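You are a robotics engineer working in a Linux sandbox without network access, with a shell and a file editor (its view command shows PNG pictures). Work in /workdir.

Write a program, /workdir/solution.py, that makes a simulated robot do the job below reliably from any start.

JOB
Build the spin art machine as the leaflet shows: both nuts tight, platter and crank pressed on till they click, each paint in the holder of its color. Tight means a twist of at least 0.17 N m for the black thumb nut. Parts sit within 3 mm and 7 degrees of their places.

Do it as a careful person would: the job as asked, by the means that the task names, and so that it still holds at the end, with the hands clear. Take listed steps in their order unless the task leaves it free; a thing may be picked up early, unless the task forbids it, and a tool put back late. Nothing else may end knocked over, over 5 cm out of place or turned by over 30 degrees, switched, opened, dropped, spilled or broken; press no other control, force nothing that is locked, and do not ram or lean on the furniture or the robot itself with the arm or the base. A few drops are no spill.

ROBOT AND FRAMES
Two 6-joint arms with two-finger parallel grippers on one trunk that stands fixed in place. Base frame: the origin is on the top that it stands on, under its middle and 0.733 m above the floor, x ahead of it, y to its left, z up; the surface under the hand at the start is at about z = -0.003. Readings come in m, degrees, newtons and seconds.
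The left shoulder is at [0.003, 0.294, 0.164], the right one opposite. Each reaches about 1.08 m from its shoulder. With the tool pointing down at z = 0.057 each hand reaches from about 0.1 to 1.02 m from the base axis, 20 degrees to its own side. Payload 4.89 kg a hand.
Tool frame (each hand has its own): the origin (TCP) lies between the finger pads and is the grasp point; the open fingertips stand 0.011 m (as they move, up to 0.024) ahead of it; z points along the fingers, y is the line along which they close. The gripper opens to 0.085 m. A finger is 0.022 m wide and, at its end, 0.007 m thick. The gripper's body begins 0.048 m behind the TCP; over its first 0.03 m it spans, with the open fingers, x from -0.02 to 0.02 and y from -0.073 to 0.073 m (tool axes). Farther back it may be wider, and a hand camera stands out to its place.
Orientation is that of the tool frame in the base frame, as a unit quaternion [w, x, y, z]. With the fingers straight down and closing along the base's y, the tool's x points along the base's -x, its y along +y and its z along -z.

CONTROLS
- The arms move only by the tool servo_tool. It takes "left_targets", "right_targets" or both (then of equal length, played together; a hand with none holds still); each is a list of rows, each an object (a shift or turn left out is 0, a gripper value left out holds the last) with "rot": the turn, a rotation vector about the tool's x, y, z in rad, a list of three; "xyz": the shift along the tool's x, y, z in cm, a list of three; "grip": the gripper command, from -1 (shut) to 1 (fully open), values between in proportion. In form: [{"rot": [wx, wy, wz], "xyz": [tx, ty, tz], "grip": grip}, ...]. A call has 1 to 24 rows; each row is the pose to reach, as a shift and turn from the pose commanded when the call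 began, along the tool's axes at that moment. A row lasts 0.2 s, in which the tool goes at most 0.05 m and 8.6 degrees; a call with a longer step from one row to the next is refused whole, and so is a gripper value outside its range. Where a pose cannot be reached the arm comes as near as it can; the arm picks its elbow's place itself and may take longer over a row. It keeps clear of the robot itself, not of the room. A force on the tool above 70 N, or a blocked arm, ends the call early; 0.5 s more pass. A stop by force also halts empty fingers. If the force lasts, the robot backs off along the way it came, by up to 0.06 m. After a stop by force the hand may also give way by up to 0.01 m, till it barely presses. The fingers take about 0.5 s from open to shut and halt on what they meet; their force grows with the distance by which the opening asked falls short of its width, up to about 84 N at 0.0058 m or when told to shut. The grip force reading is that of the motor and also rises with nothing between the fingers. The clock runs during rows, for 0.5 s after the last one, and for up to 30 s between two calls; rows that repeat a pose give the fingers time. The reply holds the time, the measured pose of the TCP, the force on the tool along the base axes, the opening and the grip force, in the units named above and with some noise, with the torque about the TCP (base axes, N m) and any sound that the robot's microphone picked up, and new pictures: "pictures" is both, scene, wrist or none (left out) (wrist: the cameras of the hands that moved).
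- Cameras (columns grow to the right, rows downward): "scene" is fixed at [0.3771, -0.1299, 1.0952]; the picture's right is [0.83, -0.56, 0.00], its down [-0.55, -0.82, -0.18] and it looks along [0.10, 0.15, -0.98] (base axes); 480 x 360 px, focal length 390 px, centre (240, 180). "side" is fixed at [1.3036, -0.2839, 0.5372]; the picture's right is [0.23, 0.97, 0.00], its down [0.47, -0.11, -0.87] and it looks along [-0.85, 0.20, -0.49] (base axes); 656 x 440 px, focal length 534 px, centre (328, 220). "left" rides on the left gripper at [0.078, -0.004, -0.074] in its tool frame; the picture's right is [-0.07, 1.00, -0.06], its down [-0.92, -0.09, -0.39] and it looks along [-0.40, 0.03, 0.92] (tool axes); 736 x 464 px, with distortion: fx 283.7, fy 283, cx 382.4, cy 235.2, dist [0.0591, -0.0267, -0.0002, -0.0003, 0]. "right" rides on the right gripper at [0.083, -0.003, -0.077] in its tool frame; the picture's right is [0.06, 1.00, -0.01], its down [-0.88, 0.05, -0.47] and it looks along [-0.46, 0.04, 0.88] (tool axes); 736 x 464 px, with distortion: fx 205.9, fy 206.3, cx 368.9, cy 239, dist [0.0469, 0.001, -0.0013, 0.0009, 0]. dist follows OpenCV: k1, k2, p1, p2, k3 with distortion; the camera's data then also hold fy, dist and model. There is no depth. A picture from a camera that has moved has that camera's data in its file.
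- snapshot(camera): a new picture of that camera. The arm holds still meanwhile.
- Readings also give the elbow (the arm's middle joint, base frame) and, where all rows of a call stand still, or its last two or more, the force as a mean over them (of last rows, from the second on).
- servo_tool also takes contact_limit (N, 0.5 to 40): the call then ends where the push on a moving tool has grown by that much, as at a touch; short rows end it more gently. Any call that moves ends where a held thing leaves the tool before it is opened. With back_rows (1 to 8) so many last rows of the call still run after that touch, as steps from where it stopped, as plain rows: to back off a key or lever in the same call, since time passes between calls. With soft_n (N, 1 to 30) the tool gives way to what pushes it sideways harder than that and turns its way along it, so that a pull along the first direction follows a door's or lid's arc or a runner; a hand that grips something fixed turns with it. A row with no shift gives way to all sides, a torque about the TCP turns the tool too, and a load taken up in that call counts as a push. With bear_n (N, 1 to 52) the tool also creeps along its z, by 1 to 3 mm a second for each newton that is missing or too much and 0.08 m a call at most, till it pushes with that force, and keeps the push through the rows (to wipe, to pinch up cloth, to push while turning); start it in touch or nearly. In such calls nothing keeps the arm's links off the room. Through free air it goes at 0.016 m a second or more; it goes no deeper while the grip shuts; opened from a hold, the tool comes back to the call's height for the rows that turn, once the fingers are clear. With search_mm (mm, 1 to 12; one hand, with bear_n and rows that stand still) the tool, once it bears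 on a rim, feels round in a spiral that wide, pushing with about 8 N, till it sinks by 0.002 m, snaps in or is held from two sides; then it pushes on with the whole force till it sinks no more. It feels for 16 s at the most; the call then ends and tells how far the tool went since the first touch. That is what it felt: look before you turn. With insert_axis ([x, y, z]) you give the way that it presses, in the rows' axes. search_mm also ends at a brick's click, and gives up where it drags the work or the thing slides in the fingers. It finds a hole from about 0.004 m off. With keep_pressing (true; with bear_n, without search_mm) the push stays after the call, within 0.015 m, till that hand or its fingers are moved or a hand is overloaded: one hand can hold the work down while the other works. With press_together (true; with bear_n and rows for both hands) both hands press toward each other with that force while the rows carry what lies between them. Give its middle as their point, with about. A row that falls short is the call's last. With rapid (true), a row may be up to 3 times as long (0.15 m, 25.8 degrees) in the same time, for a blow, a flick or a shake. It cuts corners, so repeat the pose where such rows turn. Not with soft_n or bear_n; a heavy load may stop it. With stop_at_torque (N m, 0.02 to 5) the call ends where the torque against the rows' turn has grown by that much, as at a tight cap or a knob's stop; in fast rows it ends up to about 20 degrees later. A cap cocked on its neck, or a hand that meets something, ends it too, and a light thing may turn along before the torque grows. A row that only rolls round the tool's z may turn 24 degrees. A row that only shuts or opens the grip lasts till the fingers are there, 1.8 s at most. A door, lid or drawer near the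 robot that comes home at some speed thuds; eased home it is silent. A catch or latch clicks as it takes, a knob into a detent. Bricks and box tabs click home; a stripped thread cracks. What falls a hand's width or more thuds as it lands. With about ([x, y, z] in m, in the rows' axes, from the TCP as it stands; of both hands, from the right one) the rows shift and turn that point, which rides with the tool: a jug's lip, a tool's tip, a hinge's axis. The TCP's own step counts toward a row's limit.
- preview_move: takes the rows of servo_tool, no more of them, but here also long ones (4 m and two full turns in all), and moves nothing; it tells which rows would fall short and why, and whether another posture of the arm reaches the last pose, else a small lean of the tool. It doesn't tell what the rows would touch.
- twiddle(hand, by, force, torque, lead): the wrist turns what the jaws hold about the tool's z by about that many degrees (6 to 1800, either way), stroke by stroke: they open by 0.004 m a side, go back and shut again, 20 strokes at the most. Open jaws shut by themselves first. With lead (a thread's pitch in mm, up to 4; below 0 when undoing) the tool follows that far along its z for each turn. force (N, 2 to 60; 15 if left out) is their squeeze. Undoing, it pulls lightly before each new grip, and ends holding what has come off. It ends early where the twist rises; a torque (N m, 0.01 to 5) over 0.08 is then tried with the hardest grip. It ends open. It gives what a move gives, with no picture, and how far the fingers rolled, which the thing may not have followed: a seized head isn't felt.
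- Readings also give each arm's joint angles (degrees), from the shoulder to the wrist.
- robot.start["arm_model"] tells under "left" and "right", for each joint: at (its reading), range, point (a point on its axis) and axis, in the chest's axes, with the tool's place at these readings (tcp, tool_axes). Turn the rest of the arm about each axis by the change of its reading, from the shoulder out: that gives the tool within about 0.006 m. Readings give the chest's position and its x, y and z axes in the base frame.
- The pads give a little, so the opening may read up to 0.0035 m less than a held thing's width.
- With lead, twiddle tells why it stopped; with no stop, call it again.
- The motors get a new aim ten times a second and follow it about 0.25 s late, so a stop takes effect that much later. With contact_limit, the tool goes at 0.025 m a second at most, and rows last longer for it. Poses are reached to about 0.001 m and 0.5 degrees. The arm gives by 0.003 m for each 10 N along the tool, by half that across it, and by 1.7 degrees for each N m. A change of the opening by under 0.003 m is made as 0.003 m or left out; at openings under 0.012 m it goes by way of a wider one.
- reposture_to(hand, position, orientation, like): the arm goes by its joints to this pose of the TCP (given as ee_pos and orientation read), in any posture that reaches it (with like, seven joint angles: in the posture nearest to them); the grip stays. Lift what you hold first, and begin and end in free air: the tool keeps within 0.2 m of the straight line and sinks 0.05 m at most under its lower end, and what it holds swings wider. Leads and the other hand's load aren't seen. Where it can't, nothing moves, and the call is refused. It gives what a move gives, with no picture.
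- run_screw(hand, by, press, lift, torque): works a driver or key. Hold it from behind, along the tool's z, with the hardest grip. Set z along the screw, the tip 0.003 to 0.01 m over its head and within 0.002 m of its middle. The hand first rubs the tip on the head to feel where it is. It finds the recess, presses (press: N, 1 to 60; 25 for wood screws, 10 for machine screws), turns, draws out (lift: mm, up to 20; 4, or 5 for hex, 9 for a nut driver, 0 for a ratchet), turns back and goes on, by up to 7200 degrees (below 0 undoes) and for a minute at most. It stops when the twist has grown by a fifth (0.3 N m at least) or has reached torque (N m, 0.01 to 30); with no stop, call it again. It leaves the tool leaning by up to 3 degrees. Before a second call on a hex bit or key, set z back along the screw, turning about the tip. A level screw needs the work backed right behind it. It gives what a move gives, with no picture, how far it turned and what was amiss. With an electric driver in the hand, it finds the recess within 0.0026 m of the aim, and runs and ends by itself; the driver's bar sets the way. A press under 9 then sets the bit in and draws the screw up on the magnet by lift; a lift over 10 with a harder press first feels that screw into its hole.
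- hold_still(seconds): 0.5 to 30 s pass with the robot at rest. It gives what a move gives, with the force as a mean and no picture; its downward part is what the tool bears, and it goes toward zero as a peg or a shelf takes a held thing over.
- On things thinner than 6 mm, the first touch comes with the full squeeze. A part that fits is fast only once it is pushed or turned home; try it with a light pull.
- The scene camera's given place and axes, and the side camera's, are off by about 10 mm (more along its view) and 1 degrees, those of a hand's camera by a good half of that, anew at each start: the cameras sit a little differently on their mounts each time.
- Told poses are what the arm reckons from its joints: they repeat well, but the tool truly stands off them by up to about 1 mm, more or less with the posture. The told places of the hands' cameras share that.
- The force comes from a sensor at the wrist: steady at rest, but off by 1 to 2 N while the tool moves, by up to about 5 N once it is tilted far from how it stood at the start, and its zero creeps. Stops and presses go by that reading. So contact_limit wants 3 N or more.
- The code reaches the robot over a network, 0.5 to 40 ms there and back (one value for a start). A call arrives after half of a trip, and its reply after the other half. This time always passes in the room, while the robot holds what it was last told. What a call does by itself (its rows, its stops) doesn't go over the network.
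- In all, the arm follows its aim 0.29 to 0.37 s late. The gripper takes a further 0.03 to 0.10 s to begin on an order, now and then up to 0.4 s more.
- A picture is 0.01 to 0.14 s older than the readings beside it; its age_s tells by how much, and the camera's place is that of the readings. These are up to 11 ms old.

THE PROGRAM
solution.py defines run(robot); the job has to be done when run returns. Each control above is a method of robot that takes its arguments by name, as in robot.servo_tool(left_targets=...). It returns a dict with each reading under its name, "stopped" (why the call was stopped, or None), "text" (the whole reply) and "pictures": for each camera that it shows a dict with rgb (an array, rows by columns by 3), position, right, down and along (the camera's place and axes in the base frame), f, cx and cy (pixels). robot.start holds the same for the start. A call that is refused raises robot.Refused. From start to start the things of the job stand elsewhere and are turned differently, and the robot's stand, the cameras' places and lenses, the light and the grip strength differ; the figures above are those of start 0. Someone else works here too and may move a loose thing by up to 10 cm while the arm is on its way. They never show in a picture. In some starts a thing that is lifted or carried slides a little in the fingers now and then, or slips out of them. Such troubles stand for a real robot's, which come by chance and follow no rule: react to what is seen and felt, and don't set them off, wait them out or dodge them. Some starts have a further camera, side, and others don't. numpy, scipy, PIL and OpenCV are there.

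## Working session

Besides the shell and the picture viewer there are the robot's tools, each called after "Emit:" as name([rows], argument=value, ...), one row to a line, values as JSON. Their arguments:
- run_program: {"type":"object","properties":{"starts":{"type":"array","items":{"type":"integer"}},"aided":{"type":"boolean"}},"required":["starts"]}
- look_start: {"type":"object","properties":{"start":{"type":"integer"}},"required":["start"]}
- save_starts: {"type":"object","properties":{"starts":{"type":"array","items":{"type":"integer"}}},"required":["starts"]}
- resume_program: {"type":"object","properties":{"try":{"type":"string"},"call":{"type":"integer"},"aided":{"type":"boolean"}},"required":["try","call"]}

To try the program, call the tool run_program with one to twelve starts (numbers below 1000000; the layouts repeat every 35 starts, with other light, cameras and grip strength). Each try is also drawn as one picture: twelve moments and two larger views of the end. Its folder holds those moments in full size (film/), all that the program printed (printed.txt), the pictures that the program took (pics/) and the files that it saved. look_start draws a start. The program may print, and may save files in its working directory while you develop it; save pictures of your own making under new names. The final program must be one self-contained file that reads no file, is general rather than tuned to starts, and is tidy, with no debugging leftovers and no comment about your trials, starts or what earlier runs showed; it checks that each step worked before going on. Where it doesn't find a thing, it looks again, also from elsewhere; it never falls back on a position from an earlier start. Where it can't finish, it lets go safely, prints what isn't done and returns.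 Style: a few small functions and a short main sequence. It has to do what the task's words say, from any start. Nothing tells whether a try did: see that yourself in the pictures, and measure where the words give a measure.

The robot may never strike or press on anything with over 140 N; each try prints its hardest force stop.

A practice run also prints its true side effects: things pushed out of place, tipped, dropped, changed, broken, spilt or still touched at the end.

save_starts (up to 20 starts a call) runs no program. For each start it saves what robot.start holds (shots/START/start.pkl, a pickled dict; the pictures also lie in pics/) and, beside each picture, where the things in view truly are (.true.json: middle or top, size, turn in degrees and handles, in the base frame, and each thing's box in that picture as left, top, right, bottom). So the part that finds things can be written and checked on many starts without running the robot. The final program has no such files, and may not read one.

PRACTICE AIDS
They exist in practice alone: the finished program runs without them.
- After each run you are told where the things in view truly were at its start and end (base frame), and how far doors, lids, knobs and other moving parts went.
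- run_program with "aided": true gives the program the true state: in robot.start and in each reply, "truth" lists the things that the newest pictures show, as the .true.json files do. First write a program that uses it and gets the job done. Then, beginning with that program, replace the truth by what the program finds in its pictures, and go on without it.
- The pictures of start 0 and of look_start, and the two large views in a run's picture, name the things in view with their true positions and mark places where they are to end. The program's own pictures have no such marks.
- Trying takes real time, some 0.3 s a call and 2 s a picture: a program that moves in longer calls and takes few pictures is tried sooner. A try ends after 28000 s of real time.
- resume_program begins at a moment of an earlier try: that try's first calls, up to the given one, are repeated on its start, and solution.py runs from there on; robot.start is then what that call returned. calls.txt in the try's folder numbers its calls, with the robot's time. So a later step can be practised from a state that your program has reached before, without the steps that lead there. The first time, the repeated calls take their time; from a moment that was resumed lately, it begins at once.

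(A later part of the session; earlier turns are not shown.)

Emit:
run_program(starts=[1,9,30,19,4,14,15,22,2,12,31,13], aided=true)

```text
start 1: the program ran to its end; ended at 279 s after 139 calls; force stops 0; side effects: none; picture: runs/013_start1/film.png
truly, at the start (base frame, m): spin art base middle [0.513, -0.049, 0.036], turned 89.0 degrees; purple gear middle [0.715, -0.01, 0.032], turned -29.0 degrees; green gear middle [0.418, -0.24, 0.019], turned 26.0 degrees; orange gear middle [0.707, -0.458, 0.032], turned 51.0 degrees; gear bridge middle [0.662, -0.052, 0.009], turned 88.0 degrees; splash guard middle [0.48, 0.222, 0.018], turned 164.0 degrees; red paint dropper middle [0.414, 0.095, 0.032], turned -43.0 degrees; yellow paint dropper middle [0.397, 0.051, 0.032], turned -10.0 degrees; blue paint dropper middle [0.695, 0.287, 0.032], turned -112.0 degrees; black thumb nut middle [0.44, -0.395, 0.012], turned 77.0 degrees; black thumb nut middle [0.459, 0.305, 0.012], turned 98.0 degrees; white platter middle [0.681, 0.353, 0.016], turned -159.0 degrees; red crank middle [0.642, -0.338, 0.012], turned -154.0 degrees; spin art leaflet middle [0.206, -0.103, 0.125], turned 78.0 degrees; grey work board middle [0.558, -0.05, -0.002], turned 89.0 degrees
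truly, at the end (base frame, m): spin art base middle [0.513, -0.049, 0.036], turned 89.0 degrees; purple gear middle [0.715, -0.01, 0.032], turned -29.0 degrees; green gear middle [0.418, -0.24, 0.019], turned 26.0 degrees; orange gear middle [0.524, -0.327, 0.032], turned -69.0 degrees; gear bridge middle [0.662, -0.052, 0.009], turned 88.0 degrees; splash guard middle [0.48, 0.222, 0.018], turned 164.0 degrees; red paint dropper middle [0.414, 0.095, 0.032], turned -43.0 degrees; yellow paint dropper middle [0.397, 0.051, 0.032], turned -10.0 degrees; blue paint dropper middle [0.695, 0.287, 0.032], turned -112.0 degrees; black thumb nut middle [0.44, -0.395, 0.012], turned 77.0 degrees; black thumb nut middle [0.459, 0.305, 0.012], turned 98.0 degrees; white platter middle [0.681, 0.353, 0.016], turned -159.0 degrees; red crank middle [0.642, -0.338, 0.012], turned -154.0 degrees
The spin art machine is built.

start 9: the program ran to its end; ended at 279 s after 140 calls; force stops 0; side effects: none; picture: runs/013_start9/film.png
truly, at the start (base frame, m): spin art base middle [0.517, 0.011, 0.043], turned 89.0 degrees; purple gear middle [0.571, -0.407, 0.039], turned 177.0 degrees; green gear middle [0.482, -0.217, 0.025], turned 0.0 degrees; orange gear middle [0.543, -0.335, 0.039], turned 96.0 degrees; gear bridge middle [0.667, 0.009, 0.015], turned 88.0 degrees; splash guard middle [0.476, 0.249, 0.024], turned -158.0 degrees; red paint dropper middle [0.447, 0.374, 0.039], turned -36.0 degrees; yellow paint dropper middle [0.418, 0.153, 0.039], turned 65.0 degrees; blue paint dropper middle [0.619, 0.388, 0.039], turned 90.0 degrees; black thumb nut middle [0.748, -0.089, 0.009], turned -83.0 degrees; black thumb nut middle [0.727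, 0.377, 0.017], turned -133.0 degrees; white platter middle [0.556, 0.412, 0.022], turned 44.0 degrees; red crank middle [0.727, -0.355, 0.012], turned -131.0 degrees; grey work board middle [0.562, 0.01, 0.004], turned 89.0 degrees; spin art leaflet middle [0.219, 0.064, 0.13], turned 102.0 degrees
truly, at the end (base frame, m): spin art base middle [0.517, 0.011, 0.043], turned 89.0 degrees; purple gear middle [0.571, -0.407, 0.039], turned 177.0 degrees; green gear middle [0.482, -0.217, 0.025], turned 0.0 degrees; orange gear middle [0.543, -0.335, 0.039], turned 96.0 degrees; gear bridge middle [0.667, 0.009, 0.015], turned 88.0 degrees; splash guard middle [0.476, 0.249, 0.024], turned -158.0 degrees; red paint dropper middle [0.447, 0.374, 0.039], turned -36.0 degrees; yellow paint dropper middle [0.418, 0.153, 0.039], turned 65.0 degrees; blue paint dropper middle [0.619, 0.388, 0.039], turned 90.0 degrees; black thumb nut middle [0.748, -0.089, 0.009], turned -83.0 degrees; black thumb nut middle [0.646, 0.265, 0.017], turned 151.0 degrees; white platter middle [0.556, 0.412, 0.022], turned 44.0 degrees; red crank middle [0.727, -0.355, 0.012], turned -131.0 degrees
The spin art machine is built.

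start 30: the program ran to its end; ended at 308 s after 141 calls; force stops 0; side effects: none; picture: runs/013_start30/film.png
truly, at the start (base frame, m): spin art base middle [0.465, -0.108, 0.042], turned 136.0 degrees; purple gear middle [0.844, -0.184, 0.038], turned 141.0 degrees; green gear middle [0.193, 0.227, 0.024], turned 62.0 degrees; orange gear middle [0.762, -0.393, 0.038], turned 139.0 degrees; gear bridge middle [0.569, 0.0, 0.014], turned 135.0 degrees; splash guard middle [0.25, 0.045, 0.023], turned 2.0 degrees; red paint dropper middle [0.296, 0.255, 0.038], turned -54.0 degrees; yellow paint dropper middle [0.148, 0.101, 0.038], turned 134.0 degrees; blue paint dropper middle [0.376, 0.265, 0.038], turned -89.0 degrees; black thumb nut middle [0.867, -0.268, 0.017], turned 109.0 degrees; black thumb nut middle [0.234, 0.306, 0.009], turned -135.0 degrees; white platter middle [0.598, -0.346, 0.022], turned -150.0 degrees; red crank middle [0.84, -0.332, 0.015], turned 136.0 degrees; spin art leaflet middle [0.275, -0.326, 0.13], turned 133.0 degrees; grey work board middle [0.496, -0.076, 0.003], turned 136.0 degrees
truly, at the end (base frame, m): spin art base middle [0.465, -0.108, 0.042], turned 136.0 degrees; purple gear middle [0.844, -0.184, 0.038], turned 141.0 degrees; green gear middle [0.193, 0.227, 0.024], turned 62.0 degrees; orange gear middle [0.762, -0.393, 0.038], turned 139.0 degrees; gear bridge middle [0.569, 0.0, 0.014], turned 135.0 degrees; splash guard middle [0.25, 0.045, 0.023], turned 2.0 degrees; red paint dropper middle [0.296, 0.255, 0.038], turned -54.0 degrees; yellow paint dropper middle [0.148, 0.101, 0.038], turned 134.0 degrees; blue paint dropper middle [0.376, 0.265, 0.038], turned -89.0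 degrees; black thumb nut middle [0.867, -0.268, 0.017], turned 109.0 degrees; black thumb nut middle [0.234, 0.306, 0.009], turned -135.0 degrees; white platter middle [0.598, -0.346, 0.022], turned -150.0 degrees; red crank middle [0.712, -0.248, 0.017], turned -6.0 degrees
The spin art machine is built.

start 19: the program crashed; ended at 692 s after 283 calls; force stops 0; side effects: none; picture: runs/013_start19/film.png
truly, at the start (base frame, m): spin art base middle [0.413, -0.123, 0.037], turned 137.0 degrees; purple gear middle [0.537, 0.043, 0.033], turned 36.0 degrees; green gear middle [0.146, 0.187, 0.02], turned 168.0 degrees; orange gear middle [0.684, -0.338, 0.033], turned 144.0 degrees; gear bridge middle [0.516, -0.014, 0.01], turned 136.0 degrees; splash guard middle [0.205, 0.003, 0.019], turned 40.0 degrees; red paint dropper middle [0.206, 0.273, 0.033], turned -124.0 degrees; yellow paint dropper middle [0.125, 0.041, 0.033], turned -175.0 degrees; blue paint dropper middle [0.286, 0.19, 0.033], turned 96.0 degrees; black thumb nut middle [0.77, -0.194, 0.013], turned 116.0 degrees; black thumb nut middle [0.421, 0.187, 0.005], turned 113.0 degrees; white platter middle [0.531, -0.391, 0.017], turned 171.0 degrees; red crank middle [0.757, -0.38, 0.011], turned 125.0 degrees; spin art leaflet middle [0.183, -0.245, 0.126], turned 130.0 degrees; grey work board middle [0.444, -0.09, -0.001], turned 137.0 degrees
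truly, at the end (base frame, m): spin art base middle [0.413, -0.123, 0.037], turned 137.0 degrees; purple gear middle [0.537, 0.043, 0.033], turned 36.0 degrees; green gear middle [0.146, 0.187, 0.02], turned 168.0 degrees; orange gear middle [0.684, -0.338, 0.033], turned 144.0 degrees; gear bridge middle [0.516, -0.014, 0.01], turned 136.0 degrees; splash guard middle [0.205, 0.003, 0.019], turned 40.0 degrees; red paint dropper middle [0.206, 0.273, 0.033], turned -124.0 degrees; yellow paint dropper middle [0.125, 0.041, 0.033], turned -175.0 degrees; blue paint dropper middle [0.286, 0.19, 0.033], turned 96.0 degrees; black thumb nut middle [0.77, -0.194, 0.013], turned 116.0 degrees; black thumb nut middle [0.421, 0.187, 0.005], turned 113.0 degrees; white platter middle [0.531, -0.391, 0.017], turned 171.0 degrees; red crank middle [0.757, -0.38, 0.011], turned 125.0 degrees; grey work board middle [0.444, -0.09, -0.001], turned 137.0 degrees; letter a block middle [0.603, -0.424, -0.269], turned -33.0 degrees; letter t block middle [0.546, -0.368, -0.269], turned 143.0 degrees
Trying again: the crank is out of reach
Trying again: the crank is out of reach
Trying again: the crank is out of reach
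Trying again: the crank is out of reach
Trying again: the crank is out of reach
Trying again: the crank is out of reach
Trying again: the crank is out of reach
Traceback (most recent call last):
  File "solution.py", line 1485, in run
    hook(robot, bench, left_to_do)  #D
    ~~~~^^^^^^^^^^^^^^^^^^^^^^^^^^
  File "solution.py", line 1548, in hook
    arm, _ = persist(b, pick, name); set_down(b, arm)
             ~~~~~~~^^^^^^^^^^^^^^^
  File "solution.py", line 1466, in persist
    raise Trouble("too many mishaps")
<run_path>.Trouble: too many mishaps

start 4: the program ran to its end; ended at 1395 s after 605 calls; force stops 0; side effects: none; picture: runs/013_start4/film.png
truly, at the start (base frame, m): spin art base middle [0.509, 0.003, 0.043], turned 97.0 degrees; purple gear middle [0.715, 0.031, 0.039], turned -45.0 degrees; green gear middle [0.501, -0.224, 0.025], turned 13.0 degrees; orange gear middle [0.551, -0.418, 0.039], turned 78.0 degrees; gear bridge middle [0.658, 0.021, 0.015], turned 96.0 degrees; splash guard middle [0.443, 0.237, 0.025], turned 161.0 degrees; red paint dropper middle [0.645, 0.387, 0.039], turned -49.0 degrees; yellow paint dropper middle [0.69, 0.22, 0.039], turned 51.0 degrees; blue paint dropper middle [0.627, 0.342, 0.039], turned -38.0 degrees; black thumb nut middle [0.466, -0.339, 0.018], turned -168.0 degrees; black thumb nut middle [0.652, 0.433, 0.018], turned -71.0 degrees; white platter middle [0.468, 0.406, 0.023], turned 120.0 degrees; red crank middle [0.678, -0.269, 0.018], turned -57.0 degrees; grey work board middle [0.554, 0.008, 0.004], turned 97.0 degrees; spin art leaflet middle [0.234, -0.107, 0.131], turned 92.0 degrees
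truly, at the end (base frame, m): spin art base middle [0.509, 0.004, 0.043], turned 96.0 degrees; purple gear middle [0.483, 0.053, 0.054], turned 38.0 degrees; green gear middle [0.489, 0.002, 0.04], turned 118.0 degrees; orange gear middle [0.496, -0.051, 0.054], turned 130.0 degrees; gear bridge middle [0.49, 0.001, 0.061], turned 96.0 degrees; splash guard middle [0.483, 0.054, 0.08], turned -179.0 degrees; red paint dropper middle [0.57, -0.087, 0.054], turned -170.0 degrees; yellow paint dropper middle [0.564, -0.043, 0.054], turned 163.0 degrees; blue paint dropper middle [0.56, 0.0, 0.054], turned -122.0 degrees; black thumb nut middle [0.504, -0.13, 0.074], turned 145.0 degrees; black thumb nut middle [0.474, 0.133, 0.074], turned -66.0 degrees; white platter middle [0.483, 0.053, 0.088], turned -128.0 degrees; red crank middle [0.493, -0.036, 0.092], turned 98.0 degrees
Trying again: something slipped out of the left hand
Trying again: something slipped out of the right hand
Trying again: something slipped out of the left hand
Trying again: the yellow paint has slid in the fingers
The spin art machine is built.

start 14: the program ran to its end; ended at 1288 s after 561 calls; force stops 0; side effects: none; picture: runs/013_start14/film.png
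truly, at the start (base frame, m): spin art base middle [0.491, -0.016, 0.035], turned 96.0 degrees; purple gear middle [0.569, -0.428, 0.031], turned 64.0 degrees; green gear middle [0.401, -0.345, 0.017], turned -93.0 degrees; orange gear middle [0.555, -0.357, 0.031], turned 103.0 degrees; gear bridge middle [0.64, -0.001, 0.008], turned 95.0 degrees; splash guard middle [0.422, 0.237, 0.017], turned -150.0 degrees; red paint dropper middle [0.626, 0.394, 0.031], turned -17.0 degrees; yellow paint dropper middle [0.565, 0.383, 0.031], turned -102.0 degrees; blue paint dropper middle [0.602, 0.311, 0.031], turned 42.0 degrees; black thumb nut middle [0.681, -0.292, 0.01], turned 159.0 degrees; black thumb nut middle [0.669, 0.212, 0.01], turned -175.0 degrees; white platter middle [0.422, 0.388, 0.015], turned 150.0 degrees; red crank middle [0.684, -0.362, 0.011], turned 111.0 degrees; grey work board middle [0.536, -0.012, -0.003], turned 96.0 degrees; spin art leaflet middle [0.185, -0.035, 0.124], turned 98.0 degrees
truly, at the end (base frame, m): spin art base middle [0.49, -0.016, 0.035], turned 96.0 degrees; purple gear middle [0.466, 0.033, 0.046], turned -103.0 degrees; green gear middle [0.472, -0.018, 0.032], turned -102.0 degrees; orange gear middle [0.477, -0.068, 0.046], turned 18.0 degrees; gear bridge middle [0.472, -0.018, 0.052], turned 96.0 degrees; splash guard middle [0.467, 0.034, 0.071], turned -113.0 degrees; red paint dropper middle [0.549, -0.103, 0.046], turned -164.0 degrees; yellow paint dropper middle [0.544, -0.062, 0.046], turned -96.0 degrees; blue paint dropper middle [0.539, -0.02, 0.046], turned -147.0 degrees; black thumb nut middle [0.485, -0.145, 0.064], turned 138.0 degrees; black thumb nut middle [0.458, 0.109, 0.064], turned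 -48.0 degrees; white platter middle [0.466, 0.033, 0.079], turned -60.0 degrees; red crank middle [0.474, -0.054, 0.082], turned 102.0 degrees
Trying again: something slipped out of the right hand
Trying again: something slipped out of the left hand
The spin art machine is built.

start 15: the program ran to its end; ended at 1400 s after 592 calls; force stops 0; side effects: none; picture: runs/013_start15/film.png
truly, at the start (base frame, m): spin art base middle [0.482, -0.011, 0.044], turned 92.0 degrees; purple gear middle [0.662, -0.336, 0.039], turned 119.0 degrees; green gear middle [0.414, -0.295, 0.026], turned 57.0 degrees; orange gear middle [0.482, -0.412, 0.039], turned -92.0 degrees; gear bridge middle [0.632, -0.005, 0.016], turned 91.0 degrees; splash guard middle [0.411, 0.275, 0.025], turned -98.0 degrees; red paint dropper middle [0.65, 0.387, 0.039], turned -18.0 degrees; yellow paint dropper middle [0.548, 0.217, 0.039], turned 92.0 degrees; blue paint dropper middle [0.678, 0.105, 0.039], turned -113.0 degrees; black thumb nut middle [0.693, -0.152, 0.019], turned -72.0 degrees; black thumb nut middle [0.672, 0.291, 0.019], turned 160.0 degrees; white platter middle [0.559, 0.387, 0.023], turned 88.0 degrees; red crank middle [0.676, -0.285, 0.019], turned 73.0 degrees; grey work board middle [0.527, -0.009, 0.005], turned 92.0 degrees
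truly, at the end (base frame, m): spin art base middle [0.482, -0.01, 0.044], turned 93.0 degrees; purple gear middle [0.461, 0.041, 0.054], turned 95.0 degrees; green gear middle [0.463, -0.011, 0.041], turned -20.0 degrees; orange gear middle [0.466, -0.062, 0.054], turned -180.0 degrees; gear bridge middle [0.463, -0.011, 0.061], turned 92.0 degrees; splash guard middle [0.461, 0.04, 0.08], turned -32.0 degrees; red paint dropper middle [0.535, -0.101, 0.054], turned 135.0 degrees; yellow paint dropper middle [0.533, -0.059, 0.054], turned 65.0 degrees; blue paint dropper middle [0.532, -0.017, 0.054], turned -9.0 degrees; black thumb nut middle [0.469, -0.14, 0.073], turned 6.0 degrees; black thumb nut middle [0.457, 0.118, 0.073], turned -127.0 degrees; white platter middle [0.461, 0.041, 0.088], turned -147.0 degrees; red crank middle [0.464, -0.047, 0.091], turned 95.0 degrees
Trying again: something slipped out of the right hand
Trying again: the bridge has moved
Trying again: the bridge has slid in the fingers
Trying again: the bridge has slid in the fingers
The spin art machine is built.

start 22: the program ran to its end; ended at 1342 s after 538 calls; force stops 0; side effects: none; picture: runs/013_start22/film.png
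truly, at the start (base frame, m): spin art base middle [0.479, 0.034, 0.042], turned 92.0 degrees; purple gear middle [0.434, -0.309, 0.037], turned 63.0 degrees; green gear middle [0.646, -0.375, 0.023], turned 4.0 degrees; orange gear middle [0.495, -0.379, 0.037], turned 99.0 degrees; gear bridge middle [0.628, 0.04, 0.012], turned 91.0 degrees; splash guard middle [0.414, 0.29, 0.022], turned -27.0 degrees; red paint dropper middle [0.68, 0.282, 0.037], turned 147.0 degrees; yellow paint dropper middle [0.642, 0.463, 0.037], turned 150.0 degrees; blue paint dropper middle [0.449, 0.392, 0.037], turned -64.0 degrees; black thumb nut middle [0.689, 0.043, 0.015], turned -125.0 degrees; black thumb nut middle [0.364, 0.132, 0.015], turned -129.0 degrees; white platter middle [0.543, 0.453, 0.02], turned -140.0 degrees; red crank middle [0.418, -0.217, 0.016], turned 115.0 degrees; grey work board middle [0.524, 0.036, 0.001], turned 92.0 degrees; spin art leaflet middle [0.202, 0.048, 0.128], turned 85.0 degrees
truly, at the end (base frame, m): spin art base middle [0.479, 0.036, 0.042], turned 92.0 degrees; purple gear middle [0.457, 0.09, 0.053], turned 39.0 degrees; green gear middle [0.459, 0.035, 0.039], turned -56.0 degrees; orange gear middle [0.461, -0.019, 0.053], turned 40.0 degrees; gear bridge middle [0.459, 0.035, 0.06], turned 92.0 degrees; splash guard middle [0.457, 0.089, 0.08], turned -8.0 degrees; red paint dropper middle [0.533, -0.061, 0.053], turned -136.0 degrees; yellow paint dropper middle [0.532, -0.018, 0.053], turned 122.0 degrees; blue paint dropper middle [0.53, 0.028, 0.053], turned -167.0 degrees; black thumb nut middle [0.464, -0.101, 0.073], turned -73.0 degrees; black thumb nut middle [0.454, 0.171, 0.073], turned -51.0 degrees; white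 platter middle [0.457, 0.09, 0.088], turned -153.0 degrees; red crank middle [0.46, -0.003, 0.092], turned 93.0 degrees
Trying again: the first nut has slid in the fingers
The spin art machine is built.

start 2: the program ran to its end; ended at 1562 s after 664 calls; force stops 0; side effects: none; picture: runs/013_start2/film.png
truly, at the start (base frame, m): spin art base middle [0.534, -0.066, 0.036], turned 86.0 degrees; purple gear middle [0.694, -0.374, 0.032], turned -94.0 degrees; green gear middle [0.436, -0.318, 0.018], turned 142.0 degrees; orange gear middle [0.461, -0.443, 0.032], turned -127.0 degrees; gear bridge middle [0.684, -0.077, 0.007], turned 85.0 degrees; splash guard middle [0.511, 0.18, 0.017], turned 10.0 degrees; red paint dropper middle [0.724, 0.243, 0.032], turned 117.0 degrees; yellow paint dropper middle [0.753, 0.026, 0.032], turned -123.0 degrees; blue paint dropper middle [0.8, 0.175, 0.002], turned -96.0 degrees; black thumb nut middle [0.731, -0.085, 0.01], turned -133.0 degrees; black thumb nut middle [0.665, 0.355, 0.01], turned 62.0 degrees; white platter middle [0.744, 0.356, 0.014], turned -14.0 degrees; red crank middle [0.691, -0.416, 0.011], turned 9.0 degrees; spin art leaflet middle [0.247, 0.04, 0.123], turned 82.0 degrees; grey work board middle [0.579, -0.069, -0.003], turned 86.0 degrees
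truly, at the end (base frame, m): spin art base middle [0.516, -0.072, 0.036], turned 80.0 degrees; purple gear middle [0.506, -0.016, 0.047], turned -109.0 degrees; green gear middle [0.498, -0.069, 0.033], turned -138.0 degrees; orange gear middle [0.489, -0.121, 0.047], turned 67.0 degrees; gear bridge middle [0.497, -0.069, 0.054], turned -100.0 degrees; splash guard middle [0.506, -0.015, 0.074], turned 46.0 degrees; red paint dropper middle [0.55, -0.177, 0.047], turned -178.0 degrees; yellow paint dropper middle [0.558, -0.133, 0.047], turned 152.0 degrees; blue paint dropper middle [0.565, -0.09, 0.047], turned -153.0 degrees; black thumb nut middle [0.475, -0.2, 0.067], turned -36.0 degrees; black thumb nut middle [0.519, 0.063, 0.067], turned 132.0 degrees; white platter middle [0.506, -0.016, 0.082], turned 162.0 degrees; red crank middle [0.492, -0.106, 0.085], turned 79.0 degrees
Trying again: the purple gear does not go down on its seat
Trying again: the bridge does not go down on its seat
Trying again: the bridge has slid in the fingers
Trying again: something slipped out of the right hand
Trying again: the blue paint has slid in the fingers
The spin art machine is built.

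start 12: the program ran to its end; ended at 1968 s after 901 calls; force stops 0; side effects: sa nut1 on the floor; picture: runs/013_start12/film.png
truly, at the start (base frame, m): spin art base middle [0.528, 0.032, 0.036], turned 93.0 degrees; purple gear middle [0.525, -0.358, 0.032], turned -96.0 degrees; green gear middle [0.742, -0.285, 0.017], turned 126.0 degrees; orange gear middle [0.427, -0.199, 0.032], turned 99.0 degrees; gear bridge middle [0.678, 0.04, 0.007], turned 92.0 degrees; splash guard middle [0.475, 0.266, 0.017], turned 127.0 degrees; red paint dropper middle [0.746, 0.236, 0.02], turned -39.0 degrees; yellow paint dropper middle [0.534, 0.476, 0.02], turned 152.0 degrees; blue paint dropper middle [0.656, 0.372, 0.032], turned -21.0 degrees; black thumb nut middle [0.487, -0.299, 0.01], turned -23.0 degrees; black thumb nut middle [0.764, 0.156, 0.002], turned 84.0 degrees; white platter middle [0.465, 0.387, 0.015], turned -139.0 degrees; red crank middle [0.701, -0.358, 0.011], turned -148.0 degrees; grey work board middle [0.573, 0.035, -0.004], turned 93.0 degrees; spin art leaflet middle [0.226, 0.016, 0.123], turned 85.0 degrees
truly, at the end (base frame, m): spin art base middle [0.528, 0.032, 0.036], turned 93.0 degrees; purple gear middle [0.506, 0.085, 0.047], turned -43.0 degrees; green gear middle [0.509, 0.032, 0.033], turned 9.0 degrees; orange gear middle [0.512, -0.022, 0.047], turned -138.0 degrees; gear bridge middle [0.509, 0.031, 0.054], turned 93.0 degrees; splash guard middle [0.475, 0.266, 0.017], turned 127.0 degrees; red paint dropper middle [0.746, 0.236, 0.02], turned -39.0 degrees; yellow paint dropper middle [0.534, 0.476, 0.02], turned 152.0 degrees; blue paint dropper middle [0.656, 0.372, 0.032],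 turned -21.0 degrees; black thumb nut middle [0.515, -0.103, 0.067], turned 78.0 degrees; black thumb nut middle [1.221, -1.007, -0.728], turned 121.0 degrees; white platter middle [0.465, 0.387, 0.015], turned -139.0 degrees; red crank middle [0.701, -0.358, 0.011], turned -148.0 degrees; grey work board middle [0.573, 0.035, -0.004], turned 93.0 degrees
Trying again: something slipped out of the right hand
Trying again: the second nut is not to be found
Trying again: the second nut is not to be found

start 31: the program ran to its end; ended at 1248 s after 522 calls; force stops 0; side effects: none; picture: runs/013_start31/film.png
truly, at the start (base frame, m): spin art base middle [0.51, 0.036, 0.04], turned 94.0 degrees; purple gear middle [0.733, -0.257, 0.035], turned 93.0 degrees; green gear middle [0.474, -0.242, 0.022], turned 130.0 degrees; orange gear middle [0.637, -0.378, 0.035], turned 177.0 degrees; gear bridge middle [0.66, 0.047, 0.012], turned 93.0 degrees; splash guard middle [0.455, 0.263, 0.022], turned 155.0 degrees; red paint dropper middle [0.394, 0.179, 0.035], turned -48.0 degrees; yellow paint dropper middle [0.656, 0.434, 0.035], turned 148.0 degrees; blue paint dropper middle [0.706, 0.243, 0.035], turned -98.0 degrees; black thumb nut middle [0.587, -0.184, 0.015], turned 94.0 degrees; black thumb nut middle [0.361, 0.228, 0.006], turned -68.0 degrees; white platter middle [0.5, 0.423, 0.02], turned -84.0 degrees; red crank middle [0.704, -0.219, 0.016], turned -176.0 degrees; grey work board middle [0.555, 0.039, 0.002], turned 94.0 degrees; spin art leaflet middle [0.231, -0.058, 0.128], turned 101.0 degrees
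truly, at the end (base frame, m): spin art base middle [0.51, 0.036, 0.04], turned 94.0 degrees; purple gear middle [0.489, 0.085, 0.05], turned 18.0 degrees; green gear middle [0.492, 0.035, 0.037], turned -17.0 degrees; orange gear middle [0.496, -0.015, 0.05], turned -166.0 degrees; gear bridge middle [0.492, 0.035, 0.057], turned 94.0 degrees; splash guard middle [0.488, 0.085, 0.075], turned 159.0 degrees; red paint dropper middle [0.566, -0.053, 0.05], turned -44.0 degrees; yellow paint dropper middle [0.562, -0.011, 0.05], turned -58.0 degrees; blue paint dropper middle [0.559, 0.031, 0.05], turned 147.0 degrees; black thumb nut middle [0.501, -0.091, 0.069], turned -66.0 degrees; black thumb nut middle [0.483, 0.161, 0.069], turned -161.0 degrees; white platter middle [0.489, 0.085, 0.083], turned -5.0 degrees; red crank middle [0.495, 0.0, 0.086], turned 93.0 degrees
The spin art machine is built.

start 13: the program ran to its end; ended at 1226 s after 556 calls; force stops 0; side effects: none; picture: runs/013_start13/film.png
truly, at the start (base frame, m): spin art base middle [0.506, -0.056, 0.039], turned 91.0 degrees; purple gear middle [0.715, -0.327, 0.035], turned 84.0 degrees; green gear middle [0.567, 0.33, 0.02], turned 11.0 degrees; orange gear middle [0.47, -0.405, 0.035], turned 46.0 degrees; gear bridge middle [0.656, -0.053, 0.01], turned 90.0 degrees; splash guard middle [0.47, 0.236, 0.02], turned -57.0 degrees; red paint dropper middle [0.41, 0.317, 0.035], turned 38.0 degrees; yellow paint dropper middle [0.339, 0.082, 0.005], turned -86.0 degrees; blue paint dropper middle [0.636, 0.356, 0.035], turned 120.0 degrees; black thumb nut middle [0.674, -0.374, 0.013], turned -123.0 degrees; black thumb nut middle [0.726, 0.293, 0.001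], turned 59.0 degrees; white platter middle [0.397, -0.262, 0.018], turned -143.0 degrees; red crank middle [0.641, -0.468, 0.013], turned 76.0 degrees; grey work board middle [0.551, -0.055, -0.001], turned 91.0 degrees; spin art leaflet middle [0.208, 0.005, 0.126], turned 87.0 degrees
truly, at the end (base frame, m): spin art base middle [0.507, -0.056, 0.039], turned 91.0 degrees; purple gear middle [0.486, -0.003, 0.051], turned -98.0 degrees; green gear middle [0.487, -0.057, 0.036], turned 23.0 degrees; orange gear middle [0.489, -0.111, 0.051], turned 93.0 degrees; gear bridge middle [0.488, -0.056, 0.057], turned 92.0 degrees; splash guard middle [0.486, -0.002, 0.077], turned -40.0 degrees; red paint dropper middle [0.561, -0.154, 0.051], turned 55.0 degrees; yellow paint dropper middle [0.56, -0.109, 0.051], turned -53.0 degrees; blue paint dropper middle [0.559, -0.065, 0.051], turned 167.0 degrees; black thumb nut middle [0.49, -0.192, 0.07], turned -46.0 degrees; black thumb nut middle [0.484, 0.079, 0.07], turned 159.0 degrees; white platter middle [0.486, -0.003, 0.085], turned -52.0 degrees; red crank middle [0.488, -0.095, 0.089], turned 92.0 degrees
Trying again: the fingers missed the green gear
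The spin art machine is built.
```

```bash
cd /workdir; ls; ls runs | tail -20; cd dev; ls; wc -l src/*; cat lg; cat build.py; cat prelude.py
```

```text
dev
pics
runs
shots
solution.py
start0
011_start16
011_start2
011_start22
011_start31
011_start4
011_start7
011_start9
012_start4
013_start1
013_start12
013_start13
013_start14
013_start15
013_start19
013_start2
013_start22
013_start30
013_start31
013_start4
013_start9
build.py
cal
cal4.pkl
collect.py
ed.py
exp1.py
geofit.py
geofit2.py
geofit3.py
ims0.pkl
ims1.pkl
leaf.py
lg
lib0.py
m0.png
m1.png
m2.png
mont.py
o0
o1
off.py
ov.py
par.sh
plan.py
prelude.py
rv.py
show.py
src
src_bak1
t1.py
t10.py
t11.py
t12.py
t13.py
t14.py
t2.py
t20.py
t3.py
t4.py
t5.py
t6.py
t7.py
t8.py
t9.py
tr.py
v.png
v2.png
vw.py
  250 src/a_geom.py
  184 src/b_arm.py
  306 src/c_vision.py
   71 src/d_parts.py
  282 src/e_bench.py
  398 src/f_job.py
 1491 total
#!/bin/bash
# lg run start from-pattern nlines [extra exclude]
grep -v "holder\|   up \|${5:-   T \|seek\|inspect}" /workdir/runs/$1_start$2/log.txt | sed -n "/$3/,\$p" | head -${4:-40} | sed 's/; the commanded pose is now the measured one//; s/  */ /g' | cut -c1-${W:-150}
import glob,sys,re
o=dict(a.split('=',1) for a in sys.argv[1:] if '=' in a)
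s='\n\n\n'.join(open(f).read().strip('\n') for f in sorted(glob.glob('/workdir/dev/src/*.py')))+'\n'
if 'final' in sys.argv:
    L=[]
    for l in s.split('\n'):
        if l.endswith('#D'): continue
        if l.endswith('  #U'): l=l[4:-4]
        L.append(re.sub(r'^(\s+)c, ',r'\1_, ',l))
    s='\n'.join(L)
else:
    s+='\n\n'+open('/workdir/dev/prelude.py').read()+'STOP = %r\nSTATE = %s\n'%(o.get('stop'),open(o['state']).read() if 'state' in o else None)
    import tr
    s+='ONLY = %r\n'%{tuple(tr.start(n)['left_ee_pos'][:2]):v for n,v in eval(o.get('only','{}')).items()}
compile(s,'s','exec');open(o.get('out','/workdir/solution.py'),'w').write(s);print(s.count('\n'),'lines')
import pickle, time, base64, traceback
DEV = dict(robot=None, n=0, t=0, calls=0, truth={})
def log(*a, view=None, bodies=(), save=None):
    tag = ''
    if view is not None:
        DEV['n'] += 1; tag = ' [o%03d]' % DEV['n']; k = 1.5
        im = cv2.resize(np.clip(view.image * 1.4, 0, 255).astype('u1'), None, fx=k, fy=k, interpolation=cv2.INTER_CUBIC)
        for b in bodies:
            for u in (visible_edges(view, b)[1] + .5) * k - .5: cv2.circle(im, (int(u[0] * 4), int(u[1] * 4)), 4, (255, 0, 255) if 'purple' not in b.name else (0, 255, 0), -1, shift=2)
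        cv2.imwrite('o%03d.jpg' % DEV['n'], im[..., ::-1])
    if save:
        b, todo = save; pk = lambda o: (o.frame.tolist(), float(o.scale))
        st = dict(todo=todo, base=pk(b.base), board=pk(b.board), leaflet=pk(b.leaflet), leaflet_home=pk(b.leaflet_home), seats=b.seats, loose={k: pk(v) for k, v in b.loose.items()}, fitted={k: pk(v) for k, v in b.fitted.items()}, arms=[(x.mount.tolist(), x.grey.tolist(), x.rest.tolist()) for x in b.arms])
        open('state%d.txt' % DEV['calls'], 'w').write(repr(st))
        if todo[0] == STOP: raise SystemExit
    with open('log.txt', 'a') as f: f.write('%4d %4.0f %s%s\n' % (DEV['calls'], DEV['t'], ' '.join(map(str, a)), tag))
class Spy:
    def __init__(s, r): s.r = r
    def __getattr__(s, k):
        f = getattr(s.r, k)
        if k in ('start', 'Refused'): return f
        def g(**kw):
            q = f(**kw); DEV['calls'] += 1; DEV['t'] = q.get('time_s') or DEV['t']
            if k == 'snapshot':
                a = [a for a in DEV['bench'].arms if a.side == kw['camera']][0]
                open('shots.txt', 'a').write(repr((DEV['calls'], a.tool.tolist(), a.gap, a.load and (a.load.name, a.load.frame.tolist()), DEV['bench'].base.frame.tolist())) + '\n')
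            for l in q['text'].split('\n'):
                if 'out of reach' in l or 'hardest press' in l and q['stopped']: log('    TEXT', l)
            if DEV['calls'] > 900: raise SystemExit
            if q.get('heard'): log('    heard', q['heard'])
            for t in q.get('truth') or []:
                if not any(w in t['name'] for w in 'gear nut guard crank platter dropper base leaflet board'.split()): continue
                key = (t['name'], tuple(t['centre']), t.get('tilt'), t.get('yaw'))
                if key not in DEV['truth']:
                    DEV['truth'][key] = 1; log('        T', *key)
            return q
        return g
def hook(robot, b, todo):
    DEV['bench'] = b
    for a in b.arms: a.robot = Spy(robot)
    for (x, y), names in ONLY.items():
        if norm(np.array(robot.start['left_ee_pos'][:2]) - (x, y)) < 1e-3:
            persist(b, Bench.get_to_know); todo[:] = []
            for name in names:
                arm, _ = persist(b, pick, name); set_down(b, arm)
    if STATE:
        st = STATE; todo[:] = st['todo']; b.seats = st['seats']
        for k in 'base', 'board', 'leaflet', 'leaflet_home': setattr(b, k, replace(getattr(b, k), frame=np.array(st[k][0]), scale=st[k][1]))
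        if st['leaflet'] == st['leaflet_home']: b.leaflet = b.leaflet_home
        for k in 'loose', 'fitted': setattr(b, k, {n: Body(n, PARTS[n].shape, np.array(v[0]), v[1]) for n, v in st[k].items()})
        for a, v in zip(b.arms, st['arms']): a.mount, a.grey, a.rest = map(np.array, v)
```

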